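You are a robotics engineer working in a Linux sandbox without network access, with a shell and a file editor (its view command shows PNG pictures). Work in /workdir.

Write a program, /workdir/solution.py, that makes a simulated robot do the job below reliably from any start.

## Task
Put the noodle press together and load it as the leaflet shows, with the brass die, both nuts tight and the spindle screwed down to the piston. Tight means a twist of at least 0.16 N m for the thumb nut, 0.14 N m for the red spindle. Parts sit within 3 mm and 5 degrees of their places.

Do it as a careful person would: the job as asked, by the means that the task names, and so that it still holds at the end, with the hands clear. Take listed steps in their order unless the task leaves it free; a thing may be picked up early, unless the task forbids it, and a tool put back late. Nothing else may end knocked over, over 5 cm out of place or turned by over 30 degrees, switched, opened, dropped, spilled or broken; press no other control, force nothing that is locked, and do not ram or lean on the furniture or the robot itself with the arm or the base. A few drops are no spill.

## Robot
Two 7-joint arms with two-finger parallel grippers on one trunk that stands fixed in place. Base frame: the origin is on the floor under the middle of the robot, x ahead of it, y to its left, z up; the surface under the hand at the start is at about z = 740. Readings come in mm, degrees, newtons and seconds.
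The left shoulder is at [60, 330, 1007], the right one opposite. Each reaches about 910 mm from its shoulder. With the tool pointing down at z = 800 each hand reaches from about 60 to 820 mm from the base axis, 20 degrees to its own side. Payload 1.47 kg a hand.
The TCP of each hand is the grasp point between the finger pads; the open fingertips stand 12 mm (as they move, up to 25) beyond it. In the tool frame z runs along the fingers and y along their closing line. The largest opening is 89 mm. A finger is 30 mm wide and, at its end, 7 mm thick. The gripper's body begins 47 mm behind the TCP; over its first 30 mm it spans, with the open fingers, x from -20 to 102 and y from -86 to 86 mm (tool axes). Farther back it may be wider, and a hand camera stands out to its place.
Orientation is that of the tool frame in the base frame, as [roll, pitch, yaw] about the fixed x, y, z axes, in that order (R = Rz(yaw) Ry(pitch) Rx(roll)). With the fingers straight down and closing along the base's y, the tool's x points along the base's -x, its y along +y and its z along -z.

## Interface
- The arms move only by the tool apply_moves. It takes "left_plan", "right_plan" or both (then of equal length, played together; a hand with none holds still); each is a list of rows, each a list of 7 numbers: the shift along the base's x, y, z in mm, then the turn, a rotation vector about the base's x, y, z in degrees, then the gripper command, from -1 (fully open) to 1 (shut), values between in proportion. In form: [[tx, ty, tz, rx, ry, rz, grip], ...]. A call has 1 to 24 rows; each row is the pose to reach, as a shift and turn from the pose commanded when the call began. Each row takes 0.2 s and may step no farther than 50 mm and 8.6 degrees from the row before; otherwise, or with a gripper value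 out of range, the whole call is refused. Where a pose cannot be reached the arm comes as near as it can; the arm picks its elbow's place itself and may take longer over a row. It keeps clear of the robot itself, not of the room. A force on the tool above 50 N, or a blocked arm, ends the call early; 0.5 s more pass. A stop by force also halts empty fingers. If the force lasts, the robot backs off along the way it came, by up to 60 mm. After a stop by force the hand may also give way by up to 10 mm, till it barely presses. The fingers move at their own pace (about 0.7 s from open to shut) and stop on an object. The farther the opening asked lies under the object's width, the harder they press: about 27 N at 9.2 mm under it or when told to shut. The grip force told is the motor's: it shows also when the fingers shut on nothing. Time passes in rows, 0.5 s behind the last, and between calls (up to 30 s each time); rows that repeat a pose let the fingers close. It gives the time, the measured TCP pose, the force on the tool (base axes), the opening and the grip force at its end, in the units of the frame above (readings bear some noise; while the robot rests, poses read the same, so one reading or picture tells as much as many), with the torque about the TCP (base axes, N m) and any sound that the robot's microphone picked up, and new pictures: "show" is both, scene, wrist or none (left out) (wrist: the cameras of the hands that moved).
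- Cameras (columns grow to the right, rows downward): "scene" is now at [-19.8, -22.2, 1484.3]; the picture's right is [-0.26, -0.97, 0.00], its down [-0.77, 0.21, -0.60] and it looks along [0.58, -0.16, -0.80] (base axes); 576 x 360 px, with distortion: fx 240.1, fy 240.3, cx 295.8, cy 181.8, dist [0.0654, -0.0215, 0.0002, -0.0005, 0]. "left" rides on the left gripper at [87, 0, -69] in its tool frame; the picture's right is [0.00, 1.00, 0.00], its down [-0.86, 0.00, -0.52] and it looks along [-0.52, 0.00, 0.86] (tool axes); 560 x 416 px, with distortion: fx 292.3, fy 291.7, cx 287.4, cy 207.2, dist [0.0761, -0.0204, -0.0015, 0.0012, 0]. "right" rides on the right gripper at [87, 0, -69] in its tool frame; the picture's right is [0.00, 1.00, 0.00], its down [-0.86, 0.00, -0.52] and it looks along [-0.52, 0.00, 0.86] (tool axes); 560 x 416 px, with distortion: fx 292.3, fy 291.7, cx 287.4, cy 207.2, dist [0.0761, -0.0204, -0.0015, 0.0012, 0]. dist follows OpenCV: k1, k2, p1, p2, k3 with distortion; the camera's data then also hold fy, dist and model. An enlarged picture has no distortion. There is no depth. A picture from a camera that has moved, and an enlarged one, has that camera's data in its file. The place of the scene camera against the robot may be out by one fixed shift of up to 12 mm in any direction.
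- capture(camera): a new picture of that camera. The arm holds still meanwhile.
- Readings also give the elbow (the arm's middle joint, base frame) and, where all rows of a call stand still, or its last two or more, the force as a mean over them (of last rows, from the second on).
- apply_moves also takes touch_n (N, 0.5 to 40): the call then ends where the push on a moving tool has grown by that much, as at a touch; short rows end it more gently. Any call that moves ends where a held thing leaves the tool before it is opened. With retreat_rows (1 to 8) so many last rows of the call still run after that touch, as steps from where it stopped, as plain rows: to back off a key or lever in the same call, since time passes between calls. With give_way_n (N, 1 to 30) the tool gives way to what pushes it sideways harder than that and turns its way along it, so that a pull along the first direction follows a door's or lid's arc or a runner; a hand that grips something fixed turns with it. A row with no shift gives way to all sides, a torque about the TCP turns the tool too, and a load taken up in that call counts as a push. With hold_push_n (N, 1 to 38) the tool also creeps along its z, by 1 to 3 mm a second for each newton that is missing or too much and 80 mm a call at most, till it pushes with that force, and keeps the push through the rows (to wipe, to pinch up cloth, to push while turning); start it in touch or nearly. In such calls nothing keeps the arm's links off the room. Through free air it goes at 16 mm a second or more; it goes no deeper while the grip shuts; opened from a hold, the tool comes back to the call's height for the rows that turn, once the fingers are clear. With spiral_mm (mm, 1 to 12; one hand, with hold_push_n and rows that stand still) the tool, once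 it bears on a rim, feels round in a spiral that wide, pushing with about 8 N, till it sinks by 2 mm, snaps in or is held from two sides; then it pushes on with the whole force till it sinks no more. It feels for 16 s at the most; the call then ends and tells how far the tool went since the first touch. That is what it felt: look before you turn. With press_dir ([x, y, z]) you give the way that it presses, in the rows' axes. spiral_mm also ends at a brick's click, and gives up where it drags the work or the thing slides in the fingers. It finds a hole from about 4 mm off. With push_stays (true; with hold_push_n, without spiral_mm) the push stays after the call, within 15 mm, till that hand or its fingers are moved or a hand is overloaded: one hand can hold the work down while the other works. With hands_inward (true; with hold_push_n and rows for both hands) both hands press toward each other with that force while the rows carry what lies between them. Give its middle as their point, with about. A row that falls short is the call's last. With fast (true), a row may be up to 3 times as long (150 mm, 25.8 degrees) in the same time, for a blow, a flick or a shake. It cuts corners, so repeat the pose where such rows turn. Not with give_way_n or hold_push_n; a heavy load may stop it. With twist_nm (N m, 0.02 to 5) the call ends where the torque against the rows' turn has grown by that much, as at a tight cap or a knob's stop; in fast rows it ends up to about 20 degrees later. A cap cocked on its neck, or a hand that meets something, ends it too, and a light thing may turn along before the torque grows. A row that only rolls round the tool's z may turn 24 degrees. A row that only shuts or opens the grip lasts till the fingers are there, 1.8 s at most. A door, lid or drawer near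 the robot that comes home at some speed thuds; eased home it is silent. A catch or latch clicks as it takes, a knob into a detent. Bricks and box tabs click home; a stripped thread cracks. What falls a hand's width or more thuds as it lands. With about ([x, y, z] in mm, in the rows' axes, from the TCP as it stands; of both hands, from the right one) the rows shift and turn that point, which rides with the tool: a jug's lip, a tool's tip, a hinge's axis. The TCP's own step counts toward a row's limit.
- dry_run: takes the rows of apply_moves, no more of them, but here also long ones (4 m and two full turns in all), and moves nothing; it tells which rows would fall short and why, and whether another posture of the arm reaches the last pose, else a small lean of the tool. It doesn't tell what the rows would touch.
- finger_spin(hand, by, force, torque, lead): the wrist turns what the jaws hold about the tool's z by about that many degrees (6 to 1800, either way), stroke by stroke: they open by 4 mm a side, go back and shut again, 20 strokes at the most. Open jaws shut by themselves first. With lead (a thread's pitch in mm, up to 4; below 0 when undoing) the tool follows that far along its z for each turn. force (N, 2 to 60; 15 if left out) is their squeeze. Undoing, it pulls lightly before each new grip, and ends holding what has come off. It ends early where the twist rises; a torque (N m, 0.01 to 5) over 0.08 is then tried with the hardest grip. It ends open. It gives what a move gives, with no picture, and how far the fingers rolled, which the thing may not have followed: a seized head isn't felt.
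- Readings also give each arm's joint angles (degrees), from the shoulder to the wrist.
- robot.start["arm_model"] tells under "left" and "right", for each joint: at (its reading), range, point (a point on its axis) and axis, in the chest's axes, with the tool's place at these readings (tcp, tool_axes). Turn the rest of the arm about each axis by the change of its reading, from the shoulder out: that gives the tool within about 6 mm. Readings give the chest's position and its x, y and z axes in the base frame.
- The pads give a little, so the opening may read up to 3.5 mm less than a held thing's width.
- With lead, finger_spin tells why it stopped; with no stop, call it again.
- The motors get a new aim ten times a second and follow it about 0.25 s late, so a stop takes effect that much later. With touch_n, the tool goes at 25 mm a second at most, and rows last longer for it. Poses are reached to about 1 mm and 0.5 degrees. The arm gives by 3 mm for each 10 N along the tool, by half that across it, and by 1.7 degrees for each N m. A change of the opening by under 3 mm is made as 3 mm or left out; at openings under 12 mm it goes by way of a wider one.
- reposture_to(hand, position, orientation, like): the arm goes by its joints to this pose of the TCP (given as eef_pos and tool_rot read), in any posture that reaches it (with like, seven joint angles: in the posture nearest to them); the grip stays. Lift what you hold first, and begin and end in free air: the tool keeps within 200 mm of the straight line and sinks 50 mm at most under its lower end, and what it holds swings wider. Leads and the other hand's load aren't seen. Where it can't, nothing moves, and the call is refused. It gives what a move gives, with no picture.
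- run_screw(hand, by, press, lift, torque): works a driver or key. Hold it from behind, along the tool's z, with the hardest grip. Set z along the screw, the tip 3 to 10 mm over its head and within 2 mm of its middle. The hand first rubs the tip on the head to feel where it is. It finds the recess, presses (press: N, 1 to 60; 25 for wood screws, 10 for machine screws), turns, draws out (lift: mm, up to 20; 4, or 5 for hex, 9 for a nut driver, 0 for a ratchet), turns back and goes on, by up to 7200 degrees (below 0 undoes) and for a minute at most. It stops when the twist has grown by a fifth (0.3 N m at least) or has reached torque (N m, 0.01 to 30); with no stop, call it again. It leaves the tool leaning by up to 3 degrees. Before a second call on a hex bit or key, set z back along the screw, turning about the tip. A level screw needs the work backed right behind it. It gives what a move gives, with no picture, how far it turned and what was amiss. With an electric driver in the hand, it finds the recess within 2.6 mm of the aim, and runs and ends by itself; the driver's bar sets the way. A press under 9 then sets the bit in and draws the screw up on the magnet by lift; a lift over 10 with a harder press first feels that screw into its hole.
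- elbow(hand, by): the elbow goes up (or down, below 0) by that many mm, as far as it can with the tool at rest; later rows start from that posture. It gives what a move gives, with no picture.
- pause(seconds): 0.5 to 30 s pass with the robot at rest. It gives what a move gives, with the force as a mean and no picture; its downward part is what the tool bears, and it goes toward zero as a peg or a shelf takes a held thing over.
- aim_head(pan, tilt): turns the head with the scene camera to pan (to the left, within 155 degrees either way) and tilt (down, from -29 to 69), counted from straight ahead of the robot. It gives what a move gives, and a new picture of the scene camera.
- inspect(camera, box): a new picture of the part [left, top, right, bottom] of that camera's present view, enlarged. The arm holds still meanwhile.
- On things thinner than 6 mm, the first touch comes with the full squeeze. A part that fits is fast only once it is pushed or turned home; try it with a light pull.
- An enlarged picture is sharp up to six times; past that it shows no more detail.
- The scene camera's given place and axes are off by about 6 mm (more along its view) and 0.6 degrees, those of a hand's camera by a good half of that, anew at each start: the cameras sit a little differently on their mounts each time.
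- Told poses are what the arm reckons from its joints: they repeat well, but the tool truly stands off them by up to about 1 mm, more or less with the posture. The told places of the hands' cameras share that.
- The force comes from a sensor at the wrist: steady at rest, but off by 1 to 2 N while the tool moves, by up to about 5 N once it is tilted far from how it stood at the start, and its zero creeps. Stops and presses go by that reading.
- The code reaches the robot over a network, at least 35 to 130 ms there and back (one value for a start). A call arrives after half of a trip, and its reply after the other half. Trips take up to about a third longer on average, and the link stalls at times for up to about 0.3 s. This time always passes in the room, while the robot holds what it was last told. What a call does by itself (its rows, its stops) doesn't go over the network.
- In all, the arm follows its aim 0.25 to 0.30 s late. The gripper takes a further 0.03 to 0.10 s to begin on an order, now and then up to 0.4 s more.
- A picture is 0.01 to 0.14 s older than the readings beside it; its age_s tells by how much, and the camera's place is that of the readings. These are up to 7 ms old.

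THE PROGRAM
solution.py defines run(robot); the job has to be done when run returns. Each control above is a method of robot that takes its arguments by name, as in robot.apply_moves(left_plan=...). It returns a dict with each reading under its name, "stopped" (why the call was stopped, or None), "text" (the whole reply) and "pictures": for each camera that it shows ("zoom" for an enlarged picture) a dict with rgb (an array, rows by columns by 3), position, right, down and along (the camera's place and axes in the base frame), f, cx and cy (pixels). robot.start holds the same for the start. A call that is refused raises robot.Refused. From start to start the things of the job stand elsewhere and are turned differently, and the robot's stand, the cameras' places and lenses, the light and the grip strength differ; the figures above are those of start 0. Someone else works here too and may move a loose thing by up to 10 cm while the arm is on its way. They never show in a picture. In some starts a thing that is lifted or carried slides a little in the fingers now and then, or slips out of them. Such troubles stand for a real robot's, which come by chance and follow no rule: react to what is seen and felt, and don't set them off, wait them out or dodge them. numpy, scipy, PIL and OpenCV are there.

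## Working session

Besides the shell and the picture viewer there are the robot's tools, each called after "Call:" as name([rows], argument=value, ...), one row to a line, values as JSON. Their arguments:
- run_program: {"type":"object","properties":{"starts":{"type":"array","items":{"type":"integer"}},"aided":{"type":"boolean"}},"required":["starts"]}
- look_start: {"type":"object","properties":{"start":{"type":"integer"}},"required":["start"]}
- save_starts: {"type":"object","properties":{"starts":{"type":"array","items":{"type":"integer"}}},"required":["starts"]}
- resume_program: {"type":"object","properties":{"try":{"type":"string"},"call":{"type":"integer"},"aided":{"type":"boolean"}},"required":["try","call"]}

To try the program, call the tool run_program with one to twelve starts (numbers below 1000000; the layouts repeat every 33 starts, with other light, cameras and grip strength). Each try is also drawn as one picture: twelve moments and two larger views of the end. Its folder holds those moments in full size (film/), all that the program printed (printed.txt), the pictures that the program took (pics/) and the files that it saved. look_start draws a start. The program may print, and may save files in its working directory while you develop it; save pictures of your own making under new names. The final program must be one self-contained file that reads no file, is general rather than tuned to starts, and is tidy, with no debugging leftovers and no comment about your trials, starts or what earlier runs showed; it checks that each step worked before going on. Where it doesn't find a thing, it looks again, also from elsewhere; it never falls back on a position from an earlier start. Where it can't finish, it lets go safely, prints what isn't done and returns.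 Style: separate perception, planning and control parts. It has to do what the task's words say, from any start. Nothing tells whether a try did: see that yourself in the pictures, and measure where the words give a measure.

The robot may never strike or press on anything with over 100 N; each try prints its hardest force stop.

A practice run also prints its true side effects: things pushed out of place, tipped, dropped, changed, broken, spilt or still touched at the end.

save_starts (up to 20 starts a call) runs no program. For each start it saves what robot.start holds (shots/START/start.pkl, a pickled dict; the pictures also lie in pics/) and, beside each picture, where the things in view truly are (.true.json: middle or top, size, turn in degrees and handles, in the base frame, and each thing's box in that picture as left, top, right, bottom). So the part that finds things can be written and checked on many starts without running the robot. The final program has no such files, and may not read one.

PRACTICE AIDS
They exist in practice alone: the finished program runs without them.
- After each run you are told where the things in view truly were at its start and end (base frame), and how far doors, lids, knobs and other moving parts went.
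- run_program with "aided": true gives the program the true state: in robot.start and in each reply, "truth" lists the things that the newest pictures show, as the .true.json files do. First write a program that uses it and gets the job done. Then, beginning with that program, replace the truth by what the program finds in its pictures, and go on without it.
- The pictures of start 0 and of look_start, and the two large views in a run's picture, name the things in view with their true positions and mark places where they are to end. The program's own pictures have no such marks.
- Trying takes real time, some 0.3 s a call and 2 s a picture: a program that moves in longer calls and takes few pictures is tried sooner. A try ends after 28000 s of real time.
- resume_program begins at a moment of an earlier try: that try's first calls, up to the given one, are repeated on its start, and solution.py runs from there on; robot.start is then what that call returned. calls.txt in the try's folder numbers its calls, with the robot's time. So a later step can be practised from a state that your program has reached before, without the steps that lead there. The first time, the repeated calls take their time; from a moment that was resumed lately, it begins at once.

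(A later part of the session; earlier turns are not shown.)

Call:
run_program(starts=[5,9,14,34,38,42,43,45,46,48,51,52], aided=true)

```text
start 5: the program ran to its end; ended at 1300 s after 731 calls; force stops 0; side effects: none; picture: runs/034_start5/film.png
truly, at the start (base frame, mm): noodle press stand middle [626.0, 206.0, 847.0], turned 108.0 degrees; noodle dish middle [408.0, 323.0, 759.0], turned 102.0 degrees; wooden cradle middle [525.0, 532.0, 748.0], turned 126.0 degrees; brass die middle [339.0, 419.0, 750.0], turned -11.0 degrees; steel barrel middle [436.0, 67.0, 775.0], turned -144.0 degrees; rice dough middle [417.0, -8.0, 766.0], turned 10.0 degrees; piston middle [461.0, 165.0, 757.0], turned 121.0 degrees; cross bar middle [838.0, 16.0, 749.0], turned -71.0 degrees; thumb nut middle [384.0, 194.0, 748.0], turned -34.0 degrees; thumb nut middle [607.0, 22.0, 748.0], turned 100.0 degrees; red spindle middle [682.0, -217.0, 756.0], turned -138.0 degrees; slotted steel die middle [340.0, 551.0, 750.0], turned -77.0 degrees; dough board middle [515.0, -178.0, 742.0], turned -77.0 degrees; spindle rest middle [686.0, -123.0, 755.0], turned -77.0 degrees; noodle press leaflet middle [822.0, 384.0, 873.0], turned -90.0 degrees
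truly, at the end (base frame, mm): noodle press stand middle [628.0, 209.0, 847.0], turned 110.0 degrees; noodle dish middle [628.0, 210.0, 783.0], turned 32.0 degrees; wooden cradle middle [628.0, 209.0, 824.0], turned 110.0 degrees; brass die middle [629.0, 209.0, 834.0], turned -50.0 degrees; steel barrel middle [629.0, 209.0, 872.0], turned -120.0 degrees; piston middle [628.0, 209.0, 907.0], turned 126.0 degrees; cross bar middle [629.0, 208.0, 936.0], turned -70.0 degrees; thumb nut middle [601.0, 284.0, 950.0], turned 2.0 degrees; thumb nut middle [655.0, 134.0, 950.0], turned 69.0 degrees; red spindle middle [629.0, 208.0, 957.0], turned -110.0 degrees
setback: the fingers didn't close on the brass die
setback: the brass die lies differently than seen before
the thumb nut is tight at 0.28 N m
the thumb nut is tight at 0.32 N m
setback: the spindle doesn't catch its thread
setback: the spindle has slid in the fingers
the spindle is tight at 0.50 N m
the press is put together and loaded
real 3222 cpu 131

start 9: the program ran to its end; ended at 1106 s after 526 calls; force stops 0; side effects: none; picture: runs/034_start9/film.png
truly, at the start (base frame, mm): noodle press stand middle [680.0, 150.0, 847.0], turned 91.0 degrees; noodle dish middle [504.0, 202.0, 759.0], turned 75.0 degrees; wooden cradle middle [667.0, 371.0, 748.0], turned 145.0 degrees; brass die middle [472.0, 389.0, 750.0], turned 27.0 degrees; steel barrel middle [697.0, -315.0, 775.0], turned 154.0 degrees; rice dough middle [509.0, 10.0, 766.0], turned 79.0 degrees; piston middle [574.0, -317.0, 757.0], turned 134.0 degrees; cross bar middle [640.0, -146.0, 749.0], turned -94.0 degrees; thumb nut middle [886.0, -66.0, 748.0], turned -154.0 degrees; thumb nut middle [862.0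, 95.0, 748.0], turned 2.0 degrees; red spindle middle [713.0, -22.0, 756.0], turned 74.0 degrees; dough board middle [557.0, -206.0, 742.0], turned -87.0 degrees; spindle rest middle [736.0, -181.0, 755.0], turned -87.0 degrees
truly, at the end (base frame, mm): noodle press stand middle [666.0, 145.0, 847.0], turned 83.0 degrees; noodle dish middle [666.0, 145.0, 783.0], turned -2.0 degrees; wooden cradle middle [666.0, 144.0, 824.0], turned 83.0 degrees; brass die middle [666.0, 145.0, 834.0], turned -35.0 degrees; steel barrel middle [667.0, 144.0, 872.0], turned 142.0 degrees; rice dough middle [666.0, 145.0, 863.0], turned 126.0 degrees; piston middle [667.0, 145.0, 907.0], turned -138.0 degrees; cross bar middle [644.0, 144.0, 925.0], turned -81.0 degrees; thumb nut middle [589.0, -9.0, 748.0], turned -80.0 degrees; thumb nut middle [862.0, 95.0, 748.0], turned 2.0 degrees; red spindle middle [728.0, -24.0, 756.0], turned 16.0 degrees
setback: the cross bar has caught on one side
setback: the cross bar slipped in the left hand
setback: the cross bar isn't where it was seen
setback: no hand can bring the cross bar to its place
setback: no hand can bring the cross bar to its place
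setback: no hand can bring the cross bar to its place
setback: no hand can bring the cross bar to its place
setback: no hand can bring the cross bar to its place
setback: no hand can bring the cross bar to its place
setback: no hand can bring the cross bar to its place
setback: no hand can bring the cross bar to its place
setback: no hand can bring the cross bar to its place
stopped: no hand can bring the cross bar to its place
not done: cross bar, thumb nut, thumb nut, spindle
real 2043 cpu 331

start 14: the program ran to its end; ended at 1155 s after 643 calls; force stops 0; side effects: none; picture: runs/034_start14/film.png
truly, at the start (base frame, mm): noodle press stand middle [584.0, -109.0, 847.0], turned -88.0 degrees; noodle dish middle [427.0, -159.0, 759.0], turned 72.0 degrees; wooden cradle middle [666.0, 180.0, 748.0], turned 109.0 degrees; brass die middle [511.0, 110.0, 750.0], turned -99.0 degrees; steel barrel middle [789.0, -314.0, 775.0], turned -128.0 degrees; rice dough middle [359.0, -518.0, 766.0], turned -14.0 degrees; piston middle [360.0, -427.0, 757.0], turned -107.0 degrees; cross bar middle [531.0, -316.0, 749.0], turned -174.0 degrees; thumb nut middle [723.0, -52.0, 748.0], turned 43.0 degrees; thumb nut middle [395.0, -251.0, 748.0], turned -87.0 degrees; red spindle middle [540.0, -529.0, 756.0], turned -134.0 degrees; dough board middle [435.0, -445.0, 742.0], turned -98.0 degrees; slotted steel die middle [533.0, 299.0, 750.0], turned -98.0 degrees
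truly, at the end (base frame, mm): noodle press stand middle [584.0, -109.0, 847.0], turned -88.0 degrees; noodle dish middle [585.0, -110.0, 783.0], turned 129.0 degrees; wooden cradle middle [584.0, -109.0, 824.0], turned 92.0 degrees; brass die middle [585.0, -109.0, 834.0], turned -103.0 degrees; steel barrel middle [585.0, -108.0, 872.0], turned -81.0 degrees; piston middle [586.0, -108.0, 907.0], turned -70.0 degrees; cross bar middle [584.0, -108.0, 936.0], turned -88.0 degrees; thumb nut middle [582.0, -29.0, 950.0], turned -19.0 degrees; thumb nut middle [586.0, -189.0, 950.0], turned -74.0 degrees; red spindle middle [584.0, -108.0, 957.0], turned -173.0 degrees
setback: the dough slipped in the right hand
the thumb nut is tight at 0.28 N m
setback: the thumb nut slipped in the right hand
the thumb nut is tight at 0.33 N m
the spindle is tight at 0.42 N m
the press is put together and loaded
real 2855 cpu 99

start 34: the program ran to its end; ended at 1143 s after 649 calls; force stops 0; side effects: none; picture: runs/034_start34/film.png
truly, at the start (base frame, mm): noodle press stand middle [629.0, -6.0, 847.0], turned -89.0 degrees; noodle dish middle [601.0, 199.0, 759.0], turned 17.0 degrees; wooden cradle middle [783.0, 218.0, 748.0], turned 76.0 degrees; brass die middle [582.0, 326.0, 750.0], turned 0.0 degrees; steel barrel middle [747.0, -302.0, 775.0], turned 0.0 degrees; rice dough middle [490.0, -331.0, 771.0], turned -49.0 degrees; piston middle [475.0, -95.0, 757.0], turned 19.0 degrees; cross bar middle [592.0, -252.0, 749.0], turned -101.0 degrees; thumb nut middle [450.0, -179.0, 748.0], turned -20.0 degrees; thumb nut middle [725.0, -166.0, 748.0], turned 46.0 degrees; red spindle middle [576.0, -433.0, 756.0], turned -29.0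 degrees; dough board middle [469.0, -354.0, 742.0], turned -91.0 degrees; spindle rest middle [653.0, -350.0, 755.0], turned -100.0 degrees
truly, at the end (base frame, mm): noodle press stand middle [629.0, -7.0, 847.0], turned -89.0 degrees; noodle dish middle [629.0, -7.0, 783.0], turned -53.0 degrees; wooden cradle middle [630.0, -7.0, 824.0], turned 91.0 degrees; brass die middle [630.0, -7.0, 834.0], turned -74.0 degrees; steel barrel middle [631.0, -7.0, 872.0], turned 47.0 degrees; rice dough middle [631.0, -9.0, 863.0], turned -91.0 degrees; piston middle [631.0, -7.0, 907.0], turned -55.0 degrees; cross bar middle [630.0, -6.0, 936.0], turned -89.0 degrees; thumb nut middle [631.0, -86.0, 950.0], turned 25.0 degrees; thumb nut middle [628.0, 73.0, 950.0], turned -21.0 degrees; red spindle middle [630.0, -6.0, 958.0], turned -106.0 degrees
the thumb nut is tight at 0.29 N m
the thumb nut is tight at 0.38 N m
the spindle is tight at 0.28 N m
the press is put together and loaded
real 2802 cpu 92

start 38: the program ran to its end; ended at 1263 s after 687 calls; force stops 0; side effects: none; picture: runs/034_start38/film.png
truly, at the start (base frame, mm): noodle press stand middle [626.0, 206.0, 847.0], turned 108.0 degrees; noodle dish middle [408.0, 323.0, 759.0], turned 102.0 degrees; wooden cradle middle [525.0, 532.0, 748.0], turned 126.0 degrees; brass die middle [339.0, 419.0, 750.0], turned -11.0 degrees; steel barrel middle [436.0, 67.0, 775.0], turned -144.0 degrees; rice dough middle [417.0, -8.0, 766.0], turned 10.0 degrees; piston middle [461.0, 165.0, 757.0], turned 121.0 degrees; cross bar middle [838.0, 16.0, 749.0], turned -71.0 degrees; thumb nut middle [384.0, 194.0, 748.0], turned -34.0 degrees; thumb nut middle [607.0, 22.0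, 748.0], turned 100.0 degrees; red spindle middle [682.0, -217.0, 756.0], turned -138.0 degrees; dough board middle [515.0, -178.0, 742.0], turned -77.0 degrees; spindle rest middle [686.0, -123.0, 755.0], turned -77.0 degrees; slotted steel die middle [340.0, 551.0, 750.0], turned -77.0 degrees
truly, at the end (base frame, mm): noodle press stand middle [626.0, 206.0, 847.0], turned 108.0 degrees; noodle dish middle [627.0, 206.0, 783.0], turned 37.0 degrees; wooden cradle middle [627.0, 206.0, 824.0], turned 108.0 degrees; brass die middle [628.0, 206.0, 834.0], turned -52.0 degrees; steel barrel middle [629.0, 206.0, 872.0], turned -127.0 degrees; rice dough middle [629.0, 206.0, 863.0], turned 46.0 degrees; piston middle [629.0, 206.0, 907.0], turned 125.0 degrees; cross bar middle [627.0, 206.0, 936.0], turned -72.0 degrees; thumb nut middle [602.0, 282.0, 950.0], turned -2.0 degrees; thumb nut middle [651.0, 130.0, 950.0], turned 75.0 degrees; red spindle middle [627.0, 206.0, 957.0], turned -131.0 degrees
setback: the cradle slipped in the left hand
the thumb nut is tight at 0.34 N m
the thumb nut is tight at 0.30 N m
the spindle is tight at 0.56 N m
the press is put together and loaded
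real 3076 cpu 123

start 42: the program ran to its end; ended at 908 s after 447 calls; force stops 0; side effects: none; picture: runs/034_start42/film.png
truly, at the start (base frame, mm): noodle press stand middle [680.0, 150.0, 847.0], turned 91.0 degrees; noodle dish middle [504.0, 202.0, 759.0], turned 75.0 degrees; wooden cradle middle [667.0, 371.0, 748.0], turned 145.0 degrees; brass die middle [472.0, 389.0, 750.0], turned 27.0 degrees; steel barrel middle [697.0, -315.0, 775.0], turned 154.0 degrees; rice dough middle [509.0, 10.0, 766.0], turned 79.0 degrees; piston middle [574.0, -317.0, 757.0], turned 134.0 degrees; cross bar middle [640.0, -146.0, 749.0], turned -94.0 degrees; thumb nut middle [886.0, -66.0, 748.0], turned -154.0 degrees; thumb nut middle [862.0, 95.0, 748.0], turned 2.0 degrees; red spindle middle [713.0, -22.0, 756.0], turned 74.0 degrees; dough board middle [557.0, -206.0, 742.0], turned -87.0 degrees; spindle rest middle [736.0, -181.0, 755.0], turned -87.0 degrees
truly, at the end (base frame, mm): noodle press stand middle [680.0, 150.0, 847.0], turned 91.0 degrees; noodle dish middle [681.0, 150.0, 783.0], turned 6.0 degrees; wooden cradle middle [681.0, 150.0, 824.0], turned 91.0 degrees; brass die middle [681.0, 151.0, 834.0], turned -27.0 degrees; steel barrel middle [681.0, 151.0, 872.0], turned 149.0 degrees; rice dough middle [680.0, 150.0, 863.0], turned 96.0 degrees; piston middle [681.0, 152.0, 907.0], turned -130.0 degrees; cross bar middle [680.0, 151.0, 937.0], turned -89.0 degrees; thumb nut middle [679.0, 230.0, 950.0], turned -101.0 degrees; thumb nut middle [862.0, 95.0, 748.0], turned 2.0 degrees; red spindle middle [713.0, -22.0, 756.0], turned 74.0 degrees
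the thumb nut is tight at 0.29 N m
setback: no hand can bring the thumb nut to its place
setback: no hand can bring the thumb nut to its place
setback: no hand can bring the thumb nut to its place
setback: no hand can bring the thumb nut to its place
setback: no hand can bring the thumb nut to its place
setback: no hand can bring the thumb nut to its place
setback: no hand can bring the thumb nut to its place
setback: no hand can bring the thumb nut to its place
setback: no hand can bring the thumb nut to its place
setback: no hand can bring the thumb nut to its place
setback: no hand can bring the thumb nut to its place
setback: no hand can bring the thumb nut to its place
stopped: no hand can bring the thumb nut to its place
not done: thumb nut, spindle
real 1951 cpu 214

start 43: the program ran to its end; ended at 1460 s after 855 calls; force stops 0; side effects: none; picture: runs/034_start43/film.png
truly, at the start (base frame, mm): noodle press stand middle [672.0, 42.0, 847.0], turned -79.0 degrees; noodle dish middle [498.0, 27.0, 759.0], turned 60.0 degrees; wooden cradle middle [723.0, 346.0, 748.0], turned -80.0 degrees; brass die middle [584.0, 281.0, 750.0], turned 1.0 degrees; steel barrel middle [493.0, -193.0, 775.0], turned 2.0 degrees; rice dough middle [700.0, -469.0, 766.0], turned -19.0 degrees; piston middle [535.0, -472.0, 757.0], turned -82.0 degrees; cross bar middle [639.0, -231.0, 749.0], turned 28.0 degrees; thumb nut middle [510.0, -111.0, 748.0], turned 165.0 degrees; thumb nut middle [837.0, -316.0, 748.0], turned -10.0 degrees; red spindle middle [604.0, -343.0, 756.0], turned 111.0 degrees; dough board middle [527.0, -389.0, 742.0], turned -94.0 degrees; spindle rest middle [707.0, -387.0, 755.0], turned -94.0 degrees
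truly, at the end (base frame, mm): noodle press stand middle [672.0, 42.0, 847.0], turned -79.0 degrees; noodle dish middle [672.0, 42.0, 783.0], turned 4.0 degrees; wooden cradle middle [672.0, 42.0, 824.0], turned 100.0 degrees; brass die middle [673.0, 42.0, 834.0], turned -85.0 degrees; steel barrel middle [672.0, 42.0, 873.0], turned 13.0 degrees; piston middle [673.0, 43.0, 907.0], turned 45.0 degrees; cross bar middle [673.0, 42.0, 936.0], turned 101.0 degrees; thumb nut middle [687.0, -37.0, 950.0], turned -113.0 degrees; thumb nut middle [657.0, 121.0, 950.0], turned -39.0 degrees; red spindle middle [673.0, 42.0, 957.0], turned -59.0 degrees
setback: the fingers didn't close on the dish
setback: the dish lies differently than seen before
setback: the cradle slipped in the left hand
setback: the brass die slipped in the left hand
setback: the thumb nut slipped in the left hand
the thumb nut is tight at 0.32 N m
the thumb nut is tight at 0.33 N m
setback: apply_moves was refused: row 1 steps farther than a row can; nothing moved
the spindle is tight at 0.32 N m
the press is put together and loaded
real 3494 cpu 120

start 45: the program ran to its end; ended at 1607 s after 1000 calls; force stops 0; side effects: none; picture: runs/034_start45/film.png
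truly, at the start (base frame, mm): noodle press stand middle [679.0, 29.0, 847.0], turned -9.0 degrees; noodle dish middle [511.0, 214.0, 759.0], turned -16.0 degrees; wooden cradle middle [704.0, 352.0, 748.0], turned 93.0 degrees; brass die middle [758.0, 148.0, 750.0], turned 128.0 degrees; steel barrel middle [507.0, -33.0, 775.0], turned -171.0 degrees; rice dough middle [595.0, -389.0, 766.0], turned -150.0 degrees; piston middle [741.0, -270.0, 757.0], turned -180.0 degrees; cross bar middle [807.0, -173.0, 749.0], turned 8.0 degrees; thumb nut middle [613.0, -169.0, 748.0], turned 43.0 degrees; thumb nut middle [472.0, -264.0, 748.0], turned -132.0 degrees; red spindle middle [557.0, -142.0, 756.0], turned -65.0 degrees; slotted steel die middle [596.0, 363.0, 750.0], turned -97.0 degrees; dough board middle [513.0, -383.0, 742.0], turned -97.0 degrees
truly, at the end (base frame, mm): noodle press stand middle [680.0, 29.0, 847.0], turned -9.0 degrees; noodle dish middle [680.0, 29.0, 783.0], turned 6.0 degrees; wooden cradle middle [680.0, 29.0, 824.0], turned -9.0 degrees; brass die middle [680.0, 30.0, 834.0], turned 89.0 degrees; steel barrel middle [680.0, 30.0, 872.0], turned 135.0 degrees; piston middle [680.0, 30.0, 907.0], turned -178.0 degrees; cross bar middle [680.0, 29.0, 936.0], turned -9.0 degrees; thumb nut middle [600.0, 42.0, 950.0], turned 72.0 degrees; thumb nut middle [759.0, 17.0, 950.0], turned -110.0 degrees; red spindle middle [680.0, 29.0, 957.0], turned 139.0 degrees
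the thumb nut is tight at 0.30 N m
setback: the thumb nut turns without coming tight
the thumb nut is tight at 0.29 N m
setback: the spindle has caught on one side
the spindle is tight at 0.39 N m
the press is put together and loaded
real 4438 cpu 121

start 46: the program ran to its end; ended at 586 s after 262 calls; force stops 0; side effects: none; picture: runs/034_start46/film.png
truly, at the start (base frame, mm): noodle press stand middle [438.0, -93.0, 847.0], turned -174.0 degrees; noodle dish middle [393.0, 152.0, 759.0], turned -166.0 degrees; wooden cradle middle [560.0, 273.0, 748.0], turned -88.0 degrees; brass die middle [547.0, 84.0, 750.0], turned 106.0 degrees; steel barrel middle [610.0, -290.0, 775.0], turned 140.0 degrees; rice dough middle [553.0, -419.0, 769.0], turned -173.0 degrees; piston middle [624.0, -77.0, 757.0], turned 21.0 degrees; cross bar middle [546.0, -532.0, 749.0], turned -179.0 degrees; thumb nut middle [688.0, -312.0, 748.0], turned -121.0 degrees; thumb nut middle [472.0, -196.0, 748.0], turned 117.0 degrees; red spindle middle [359.0, -295.0, 756.0], turned -154.0 degrees; slotted steel die middle [343.0, 286.0, 750.0], turned -82.0 degrees; noodle press leaflet middle [799.0, 75.0, 873.0], turned -70.0 degrees; dough board middle [509.0, -438.0, 742.0], turned -90.0 degrees
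truly, at the end (base frame, mm): noodle press stand middle [438.0, -93.0, 847.0], turned -174.0 degrees; noodle dish middle [438.0, -93.0, 783.0], turned -143.0 degrees; wooden cradle middle [438.0, -93.0, 824.0], turned 7.0 degrees; brass die middle [438.0, -94.0, 834.0], turned 98.0 degrees; steel barrel middle [438.0, -93.0, 872.0], turned -179.0 degrees; piston middle [439.0, -92.0, 907.0], turned 21.0 degrees; cross bar middle [546.0, -532.0, 749.0], turned -179.0 degrees; thumb nut middle [688.0, -312.0, 748.0], turned -121.0 degrees; thumb nut middle [472.0, -196.0, 748.0], turned 117.0 degrees; red spindle middle [359.0, -295.0, 756.0], turned -154.0 degrees
setback: the cross bar lies differently than seen before
setback: the cross bar lies differently than seen before
setback: the cross bar lies differently than seen before
setback: the cross bar lies differently than seen before
setback: the cross bar lies differently than seen before
setback: the cross bar lies differently than seen before
setback: the cross bar lies differently than seen before
setback: the cross bar lies differently than seen before
setback: the cross bar lies differently than seen before
setback: the cross bar lies differently than seen before
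setback: the cross bar lies differently than seen before
setback: the cross bar lies differently than seen before
stopped: the cross bar lies differently than seen before
not done: cross bar, thumb nut, thumb nut, spindle
real 1164 cpu 240

start 48: the program ran to its end; ended at 81 s after 43 calls; force stops 0; side effects: none; picture: runs/034_start48/film.png
truly, at the start (base frame, mm): noodle press stand middle [468.0, -105.0, 847.0], turned 19.0 degrees; noodle dish middle [421.0, 99.0, 759.0], turned -83.0 degrees; wooden cradle middle [630.0, 119.0, 748.0], turned -79.0 degrees; brass die middle [439.0, 209.0, 750.0], turned -97.0 degrees; steel barrel middle [445.0, -448.0, 775.0], turned -23.0 degrees; piston middle [330.0, -286.0, 757.0], turned 118.0 degrees; cross bar middle [635.0, -365.0, 749.0], turned -143.0 degrees; thumb nut middle [632.0, -120.0, 748.0], turned 74.0 degrees; thumb nut middle [621.0, -211.0, 748.0], turned -5.0 degrees; red spindle middle [512.0, -349.0, 756.0], turned 44.0 degrees; spindle rest middle [518.0, -481.0, 755.0], turned -102.0 degrees; dough board middle [339.0, -458.0, 742.0], turned -102.0 degrees; noodle press leaflet middle [802.0, -38.0, 873.0], turned -105.0 degrees; slotted steel die middle [491.0, 277.0, 750.0], turned -102.0 degrees
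truly, at the end (base frame, mm): noodle press stand middle [468.0, -105.0, 847.0], turned 19.0 degrees; noodle dish middle [421.0, 99.0, 759.0], turned -83.0 degrees; wooden cradle middle [630.0, 119.0, 748.0], turned -79.0 degrees; brass die middle [439.0, 209.0, 750.0], turned -97.0 degrees; steel barrel middle [445.0, -448.0, 775.0], turned -23.0 degrees; rice dough middle [272.0, -532.0, 766.0], turned -34.0 degrees; piston middle [330.0, -286.0, 757.0], turned 118.0 degrees; cross bar middle [635.0, -365.0, 749.0], turned -143.0 degrees; thumb nut middle [632.0, -120.0, 748.0], turned 74.0 degrees; thumb nut middle [621.0, -211.0, 748.0], turned -5.0 degrees; red spindle middle [512.0, -349.0, 756.0], turned 44.0 degrees
setback: apply_moves was refused: row 13 steps farther than a row can; nothing moved
setback: apply_moves was refused: row 18 steps farther than a row can; nothing moved
setback: apply_moves was refused: row 18 steps farther than a row can; nothing moved
setback: apply_moves was refused: row 18 steps farther than a row can; nothing moved
setback: apply_moves was refused: row 18 steps farther than a row can; nothing moved
setback: apply_moves was refused: row 18 steps farther than a row can; nothing moved
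setback: apply_moves was refused: row 18 steps farther than a row can; nothing moved
setback: apply_moves was refused: row 18 steps farther than a row can; nothing moved
setback: apply_moves was refused: row 18 steps farther than a row can; nothing moved
setback: apply_moves was refused: row 18 steps farther than a row can; nothing moved
setback: apply_moves was refused: row 18 steps farther than a row can; nothing moved
setback: apply_moves was refused: row 18 steps farther than a row can; nothing moved
stopped: apply_moves was refused: row 18 steps farther than a row can; nothing moved
not done: dish, cradle, brass die, barrel, dough, piston, cross bar, thumb nut, thumb nut, spindle
real 112 cpu 8

start 51: the program ran to its end; ended at 1131 s after 596 calls; force stops 0; side effects: none; picture: runs/034_start51/film.png
truly, at the start (base frame, mm): noodle press stand middle [574.0, -74.0, 847.0], turned 82.0 degrees; noodle dish middle [518.0, 123.0, 759.0], turned -80.0 degrees; wooden cradle middle [721.0, 149.0, 748.0], turned 101.0 degrees; brass die middle [528.0, 244.0, 750.0], turned -127.0 degrees; steel barrel middle [517.0, -285.0, 775.0], turned 44.0 degrees; rice dough middle [683.0, -163.0, 766.0], turned 78.0 degrees; piston middle [708.0, -288.0, 757.0], turned -178.0 degrees; cross bar middle [582.0, -380.0, 749.0], turned 87.0 degrees; thumb nut middle [698.0, -55.0, 748.0], turned 131.0 degrees; thumb nut middle [426.0, -219.0, 748.0], turned -66.0 degrees; red spindle middle [546.0, -550.0, 756.0], turned -62.0 degrees; dough board middle [481.0, -420.0, 742.0], turned -96.0 degrees; spindle rest middle [662.0, -424.0, 755.0], turned -96.0 degrees; slotted steel die middle [554.0, 326.0, 750.0], turned -96.0 degrees
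truly, at the end (base frame, mm): noodle press stand middle [574.0, -74.0, 847.0], turned 82.0 degrees; noodle dish middle [574.0, -75.0, 783.0], turned -127.0 degrees; wooden cradle middle [574.0, -75.0, 824.0], turned 82.0 degrees; brass die middle [575.0, -74.0, 834.0], turned -179.0 degrees; steel barrel middle [575.0, -74.0, 872.0], turned 76.0 degrees; rice dough middle [576.0, -74.0, 863.0], turned 89.0 degrees; piston middle [576.0, -74.0, 907.0], turned -151.0 degrees; cross bar middle [574.0, -74.0, 936.0], turned -98.0 degrees; thumb nut middle [585.0, 5.0, 950.0], turned 16.0 degrees; thumb nut middle [563.0, -154.0, 950.0], turned -41.0 degrees; red spindle middle [574.0, -74.0, 957.0], turned -123.0 degrees
the thumb nut is tight at 0.37 N m
the thumb nut is tight at 0.36 N m
the spindle is tight at 0.54 N m
the press is put together and loaded
real 2710 cpu 104

start 52: the program ran to its end; ended at 1277 s after 704 calls; force stops 0; side effects: none; picture: runs/034_start52/film.png
truly, at the start (base frame, mm): noodle press stand middle [554.0, 150.0, 847.0], turned -81.0 degrees; noodle dish middle [370.0, 253.0, 759.0], turned -46.0 degrees; wooden cradle middle [632.0, 473.0, 748.0], turned -76.0 degrees; brass die middle [405.0, 373.0, 750.0], turned -4.0 degrees; steel barrel middle [441.0, -82.0, 775.0], turned -11.0 degrees; rice dough middle [472.0, -157.0, 769.0], turned -174.0 degrees; piston middle [588.0, -279.0, 757.0], turned -87.0 degrees; cross bar middle [589.0, -95.0, 749.0], turned -83.0 degrees; thumb nut middle [421.0, 19.0, 748.0], turned -162.0 degrees; thumb nut middle [696.0, -37.0, 748.0], turned -79.0 degrees; red spindle middle [667.0, 176.0, 756.0], turned -165.0 degrees; dough board middle [465.0,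 -206.0, 742.0], turned -67.0 degrees; spindle rest middle [664.0, -155.0, 755.0], turned -83.0 degrees
truly, at the end (base frame, mm): noodle press stand middle [554.0, 150.0, 847.0], turned -81.0 degrees; noodle dish middle [554.0, 149.0, 783.0], turned -123.0 degrees; wooden cradle middle [554.0, 149.0, 824.0], turned 98.0 degrees; brass die middle [555.0, 149.0, 834.0], turned -39.0 degrees; steel barrel middle [555.0, 149.0, 872.0], turned 2.0 degrees; rice dough middle [555.0, 151.0, 863.0], turned -144.0 degrees; piston middle [556.0, 149.0, 907.0], turned -119.0 degrees; cross bar middle [555.0, 149.0, 936.0], turned -81.0 degrees; thumb nut middle [542.0, 229.0, 950.0], turned -120.0 degrees; thumb nut middle [566.0, 71.0, 950.0], turned -106.0 degrees; red spindle middle [555.0, 149.0, 957.0], turned -96.0 degrees
setback: the fingers met something on their way to the cradle
setback: the cradle lies differently than seen before
setback: the cradle slipped in the left hand
the thumb nut is tight at 0.33 N m
setback: the thumb nut slipped in the right hand
the thumb nut is tight at 0.30 N m
the spindle is tight at 0.44 N m
the press is put together and loaded
real 3083 cpu 118
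```

```bash
cd /workdir; echo 48; head -12 runs/034_start48/log.txt | cut -c1-260; echo 46; grep -v " J " runs/034_start46/log.txt | grep -A26 -m1 "plans cross bar" | cut -c1-200; echo 43; grep -B8 -A6 "refused" runs/034_start43/log.txt | cut -c1-230
```

```text
48
[1 5s]    J r [ 430. -300. 1202.   -0.   -0.   44.] q [-35. -18.  30.  93.   9. 102.  35.] nat [  5. -15.  -0.  93.  -0. 102.  44.] elbow [  35. -282. 1300.] [  35. -332. 1304.]
[2 8s]    J r [ 430. -301. 1230.   -0.   -0.    0.] q [-27. -14.  25.  86.   6. 107.  -6.] nat [  5. -12.  -0.  86.  -0. 106.   0.] elbow [  48. -299. 1303.] [  49. -331. 1304.]
[7 18s] == step 0
[17 38s] calibrated left [ 1.07  1.83 -1.14] [ 0.16 -0.09 -0.06] 0.59 [ 467.77 -105.66  740.  ] 19.25
[17 38s] == step 0
[25 66s]    J r [ 173. -275. 1161.    1.  -18.   41.] q [-35. -78.   4. 132.  23. 116. 105.] nat [-95. -67.  -0. 135.  18. 122.  41.] elbow [-164. -168. 1117.] [  80.  -82. 1170.]
[26 67s]    J r [ 167. -279. 1165.    2.  -19.   47.] q [-45. -79.   3. 131.  24. 120. 120.] nat [-111.  -66.   -0.  134.   15.  126.   47.] elbow [-134. -133. 1116.] [ 147.  -99. 1173.]
[28 69s] PRINT setback: apply_moves was refused: row 13 steps farther than a row can; nothing moved
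[28 69s] == step 0
[28 69s] PRINT setback: apply_moves was refused: row 18 steps farther than a row can; nothing moved
[28 69s] == step 0
[28 69s] PRINT setback: apply_moves was refused: row 18 steps farther than a row can; nothing moved
46
[221 395s] plans cross bar [('Carry', (3.4), 'right', (0, 0, 0))]
[223 400s] look cross bar (([ 1.1 ,  1.52, -0.39]), 0.65, 1.67, 0.54, 180.0)
[223 400s]       err [-0.24  0.28 -0.58]
[223 400s] PRINT setback: the cross bar lies differently than seen before
[223 400s] == step 6
[223 400s] plans cross bar [('Relay', (65.4), 'right', (0, -180, 180)), ('Handover', (19.9), 'right', (2, -180, 0))]
[225 430s] look cross bar (([-0.42, -0.27, -0.19]), 0.55, 1.54, 0.37, 0.0)
[225 430s]       err [-0.66  0.   -0.77]
[227 430s]    suspect [ 545.31 -532.01  748.11] 0.53 1.40 (0, 0.53, 1.53, 0.38)
[228 430s]    suspect [ 534.78 -503.2   748.44] 0.28 1.32 (180, 0.3, 1.26, 0.51)
[229 430s]    suspect [ 517.92 -561.46  748.65] 0.28 1.17 (180, 0.3, 1.07, 0.21)
[229 430s] PRINT setback: the cross bar lies differently than seen before
[229 430s] == step 6
[229 430s] plans cross bar [('Carry', (3.5), 'right', (0, 0, 180))]
[231 435s] look cross bar (([0.45, 0.25, 0.17]), 0.65, 1.78, 0.63, 180.0)
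[231 435s]       err [-0.21  0.26 -0.6 ]
[231 435s] PRINT setback: the cross bar lies differently than seen before
[231 435s] == step 6
[231 435s] plans cross bar [('Relay', (65.4), 'right', (0, -180, 0)), ('Handover', (19.9), 'right', (1, -180, 180))]
[233 465s] look cross bar (([-0.68, -0.22, -0.02]), 0.55, 1.55, 0.36, 0.0)
[233 465s]       err [-0.89  0.04 -0.61]
[235 465s]    suspect [ 544.98 -532.03  748.41] 0.53 1.36 (0, 0.53, 1.51, 0.35)
[236 465s]    suspect [ 534.52 -503.15  748.51] 0.28 1.32 (180, 0.33, 1.25, 0.51)
[237 465s]    suspect [ 520.53 -561.41  748.28] 0.30 1.18 (180, 0.24, 1.05, 0.22)
[237 465s] PRINT setback: the cross bar lies differently than seen before
[237 465s] == step 6
[237 465s] plans cross bar [('Carry', (3.8), 'right', (0, -5, 180))]
43
[818 1408s]    J l [672.  44. 985. -21. -21.  66.] q [ -8.  30.  35.  88.   7.  46. -53.] nat [ 19.  26.  -0.  87.  30.  51. -66.] elbow [ 248.  327. 1238.] [ 228.  272. 1246.]
[819 1410s]    J l [673.  44. 986. -21. -22.  66.] q [ -8.  30.  35.  88.   7.  47. -53.] nat [ 19.  26.  -0.  86.  30.  51. -66.] elbow [ 248.  327. 1238.] [ 228.  272. 1246.]
[824 1420s]    J l [672.  44. 984. -21. -22.  66.] q [ -8.  30.  34.  88.   8.  46. -54.] nat [ 19.  26.  -0.  87.  30.  50. -66.] elbow [ 247.  326. 1239.] [ 227.  272. 1246.]
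[825 1422s]    J l [672.  44. 984. -21. -22.  66.] q [ -8.  30.  34.  88.   8.  46. -54.] nat [ 19.  26.  -0.  87.  30.  50. -66.] elbow [ 247.  326. 1239.] [ 227.  272. 1246.]
[825 1422s]    stroke 120 z 984.40 [0.02 0.69 0.89] twist -0.10
[826 1422s]    J l [672.  44. 984. -21. -22.  66.] q [ -8.  30.  34.  88.   8.  46. -54.] nat [ 19.  26.  -0.  87.  30.  50. -66.] elbow [ 247.  326. 1239.] [ 227.  272. 1246.]
[827 1424s]    J l [674.  45. 984. -21. -22.  67.] q [ -8.  30.  35.  88.   8.  47. -54.] nat [ 19.  27.  -0.  86.  30.  51. -67.] elbow [ 248.  326. 1238.] [ 229.  273. 1245.]
[828 1426s]    J l [ 660.   80. 1049.  -22.  -21.   66.] q [-13.  23.  36.  87.  12.  55. -56.] nat [ 15.  20.  -0.  86.  29.  59. -66.] elbow [ 218.  335. 1259.] [ 204.  290. 1264.]
[828 1426s] PRINT setback: apply_moves was refused: row 1 steps farther than a row can; nothing moved
[828 1426s] == step 9
[828 1426s] strokes left (0, -30, 0) 120 8.70 travel 1.57
[831 1431s] press [-0.1  -0.01  0.01] -0.02 0.66
[832 1431s] on thread [ 0.19 -0.28  0.03] 0.86
[832 1431s]       err [0.07 0.1  0.23]
[837 1440s] closed spindle 46.80 27.8 push [ 0.1 -0.1 -0.1]
```

```bash
cd /workdir && echo 9; grep -v " J " runs/034_start9/log.txt | grep -A48 -m1 "plans cross bar" | cut -c1-200; echo 42;  grep -v " J " runs/034_start42/log.txt | grep "forward\|found thumb\|plans thumb\|drags\|suspect" | head -12 | cut -c1-200
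```

```text
9
[235 435s] plans cross bar [('Carry', (7.9), 'left', (0, 22, 180))]
[238 446s] look cross bar (([-1.08,  0.28,  0.14]), 0.61, 1.65, 0.54, 0.0)
[238 446s]       err [ 0.87  0.48 -0.56]
[243 454s] closed cross bar 28.00 27.8 push [ 0.1 -0.3  0. ]
[245 456s]       err [ 0.83 -0.14  0.15]
[245 456s] load [ 0.52 -0.4   0.3 ] [-0.01 -1.35 -0.13] 0.76 depth 9.00
[247 462s]       err [0.17 0.06 0.24]
[247 462s] load [0.1  0.11 0.31] [0.04 0.24 0.08] 0.76 depth 10.00
[248 462s] press [ 0.75  1.93 -0.15] -0.30 0.44
[252 468s] lower left 27.47
[253 470s]    ease 26.30 [-0.   -0.01 -0.  ] [-0.01 -0.01  0.  ]
[254 471s]    ease 25.90 [-0.31 -0.21  2.3 ] [ 0.22 -0.04  0.02]
[255 472s]    ease 23.80 [ 0.29 -0.31  2.5 ] [ 0.15 -0.   -0.02]
[256 473s]    ease 21.90 [ 0.4  -0.71  2.5 ] [ 0.18  0.01 -0.02]
[257 474s]    ease 20.50 [-0.2   1.29  2.  ] [ 0.16 -0.05  0.03]
[259 476s] lower left 16.67
[260 477s]    ease 16.70 [-0.71  0.4   4.2 ] [ 0.04 -0.05  0.04]
[261 478s]    ease 16.70 [-1.31  0.4   7.2 ] [0.06 0.   0.02]
[262 479s]    ease 16.70 [-1.41  0.5   6.9 ] [ 0.05 -0.02  0.04]
[263 480s]    ease 16.70 [-1.21  0.8   8.  ] [ 0.02  0.02 -0.2 ]
[265 482s]       err [ 0.28  0.55 -1.04]
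[265 482s] load [-0.55  0.19  0.39] [ 0.02 -7.37  0.04] 0.73 depth 10.00
[265 482s] inserted 16.16
[277 496s] PRINT setback: the cross bar has caught on one side
[277 496s] == step 6
[282 501s]       err [-0.08  0.61 -1.46]
[282 501s] load [-0.15 -0.25  0.17] [ 0.18 -0.07 -0.29] 0.71 depth 8.00
[283 503s] STOP apply_moves stopped in row 5 (left hand): the held thing left the tool; the commanded pose is now the measured one
[283 503s] PRINT setback: the cross bar slipped in the left hand
[283 503s] == step 6
[287 507s] lost cross bar at [655.1  150.53 977.18]
[292 514s]    suspect [619.74 158.99 775.92] 0.34 1.47 (180, 0.61, 1.71, 0.78)
[292 514s] plans cross bar [('Relay', (87.4), 'right', (1, -120, 180)), ('Handover', (28.1), 'right', (1, -120, 180))]
[296 537s] look up there cross bar [ 3.54 -0.64  1.03] 0.43
[296 537s]       err [-46.31  -9.78 -94.97]
[296 537s] look cross bar (([ -6.41, -12.13,   5.54]), 0.24, 1.38, 0.7, 90.0)
[296 537s]       err [-56.26 -21.26 -90.47]
[298 537s]    suspect [619.8  130.12 776.3 ] 0.30 1.43 (90, 0.25, 1.38, 0.7)
[299 537s]    suspect [627.48 192.51 776.22] 0.31 1.11 (180, 0.32, 1.16, 0.44)
[299 537s] PRINT setback: the cross bar isn't where it was seen
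[299 537s] == step 6
[304 554s]    suspect [805.39 297.13 753.84] 0.46 1.32 None
[305 554s]    suspect [490.21 340.61 754.16] 0.21 1.19 (180, 0.3, 1.1, 0.01)
[306 554s]    suspect [620.78 169.38 775.69] 0.24 1.14 (180, 0.32, 1.35, 0.6)
[316 573s]    suspect [618.87 158.55 776.12] 0.30 1.30 (180, 0.38, 1.44, 0.77)
[317 573s]    suspect [718.   127.78 839.83] 0.24 0.97 (90, 0.3, 1.24, 0.33)
[321 588s] look up there cross bar [-0.95 -0.41 -0.63] 0.60
[321 588s]       err [-48.36   8.66 -96.4 ]
[321 588s] drags []
42
[38 74s]    found thumb nut [885.05 -65.61 748.35] 0 0.51 1.63 0.72
[38 74s] forward thumb nut {} 29.34
[64 139s]    suspect [673.49  47.33 783.09] 0.44 1.36 (90, 0.25, 0.87, 0.0)
[67 147s]    suspect [691.7  322.6  769.41] 0.61 1.24 (90, 0.45, 1.34, 0.01)
[68 147s]    suspect [704.4  205.62 783.17] 0.40 1.43 (90, 0.35, 1.34, 0.0)
[74 159s]    suspect [720.69 359.85 769.45] 0.23 1.02 (90, 0.3, 1.26, 0.08)
[75 159s]    suspect [741.51 361.19 754.95] 0.17 0.94 None
[79 166s]    suspect [861.65  93.83 748.05] 0.58 1.96 (0, 0.84, 2.36, 0.65)
[79 166s] forward thumb nut {} []
[79 166s] forward thumb nut {'spacing': 5} []
[79 166s] forward thumb nut {'spacing': 5, 'slack': 0.7} []
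[263 477s] plans thumb nut [('Carry', (4.7), 'left', (0, -5, 0))]
```

```bash
cd /workdir && ls runs/034_start9/v0[3-6]*.jpg | tr '\n' ' ' | sed 's|runs/034_start9/||g'; echo; ls runs/034_start46/v0[34]*.jpg | tr '\n' ' '| sed 's|runs/034_start46/||g'; grep -v " J " runs/034_start9/log.txt | grep " press\|calibrated" | cut -c1-150; grep -n "stand middle" -r runs/034_start9/printed.txt | head -2; cat dev/sheet.py
```

```text
v030_placed.jpg v031_look.jpg v032_load.jpg v033_load.jpg v034_press.jpg v035_load.jpg v036_press.jpg v037_placed.jpg v038_look.jpg v039_load.jpg v040_load.jpg v041_press.jpg v042_load.jpg v043_press.jpg v044_placed.jpg v045_look.jpg v046_load.jpg v047_load.jpg v048_press.jpg v049_load.jpg v050_press.jpg v051_placed.jpg v052_look.jpg v053_load.jpg v054_load.jpg v055_press.jpg v056_load.jpg v057_press.jpg v058_placed.jpg v059_look.jpg v060_load.jpg v061_load.jpg v062_press.jpg v063_load.jpg v064_load.jpg v065_search.jpg v066_suspect.jpg v067_look.jpg v068_look.jpg v069_search.jpg 
v030_press.jpg v031_placed.jpg v032_look.jpg v033_load.jpg v034_load.jpg v035_press.jpg v036_load.jpg v037_press.jpg v038_placed.jpg v039_look.jpg v040_load.jpg v041_load.jpg v042_press.jpg v043_load.jpg v044_press.jpg v045_placed.jpg v046_look.jpg v047_load.jpg v048_load.jpg v049_press.jpg [18 38s] calibrated right [-3.01  4.97  3.17] [-0.29  0.16 -0.16] 0.51 [680.47 149.3  740.  ] 90.95
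[28 62s] calibrated left [ 3.58 -0.62  2.14] [ 0.31  0.35 -0.21] 0.53 [680.48 150.72 740.  ] 91.32
[93 202s] press [ 0.02 -0.06  0.17] 0.15 0.48
[101 213s] press [ 0.09 -0.14 -0.03] -0.07 0.71
[115 238s] press [ 0.39  0.27 -0.53] -0.12 0.53
[124 257s] press [-0.37 -0.09  0.07] 0.10 0.59
[138 282s] press [ 0.28 -0.07  0.14] 0.04 0.54
[151 299s] press [0.19 0.21 0.2 ] -0.13 0.56
[166 329s] press [-0.54 -1.43 -0.59] -0.17 0.55
[181 349s] press [ 0.06 -0.12  0.14] -0.13 0.57
[195 374s] press [0.47 1.46 0.47] 0.32 0.49
[203 387s] press [-0.13  0.17 -0.18] 0.08 0.52
[219 417s] press [-0.75 -1.91 -0.3 ] -0.39 0.46
[234 435s] press [ 0.01 -0.09 -0.05] -0.06 0.54
[248 462s] press [ 0.75  1.93 -0.15] -0.30 0.44
import sys,glob,cv2
sys.path.insert(0,'/workdir/dev'); from rect import tile
d=glob.glob('/workdir/runs/%s*'%sys.argv[1])[0]; fs=sorted(glob.glob(d+'/v*.jpg'))
sel=sys.argv[2:]
if sel and sel[0].isdigit(): fs=[f for f in fs if int(sel[0])<=int(f.split('/v')[-1][:3])<=int(sel[1])]
elif sel: fs=[f for f in fs if any(k in f.split('/')[-1] for k in sel)]
ims=[cv2.imread(f) for f in fs]; n=len(ims); cols=2 if n<=4 else 3 if n<=9 else 4 if n<=16 else 5
w=min(560,1700//cols); ims=[cv2.resize(i,(w,int(i.shape[0]*w/i.shape[1])),interpolation=cv2.INTER_AREA) for i in ims]
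cv2.imwrite('/tmp/a.png',tile(ims,cols)); print(n)
```

```bash
cd /workdir && python3 dev/sheet.py 034_start9 61 69
```

```text
9
```

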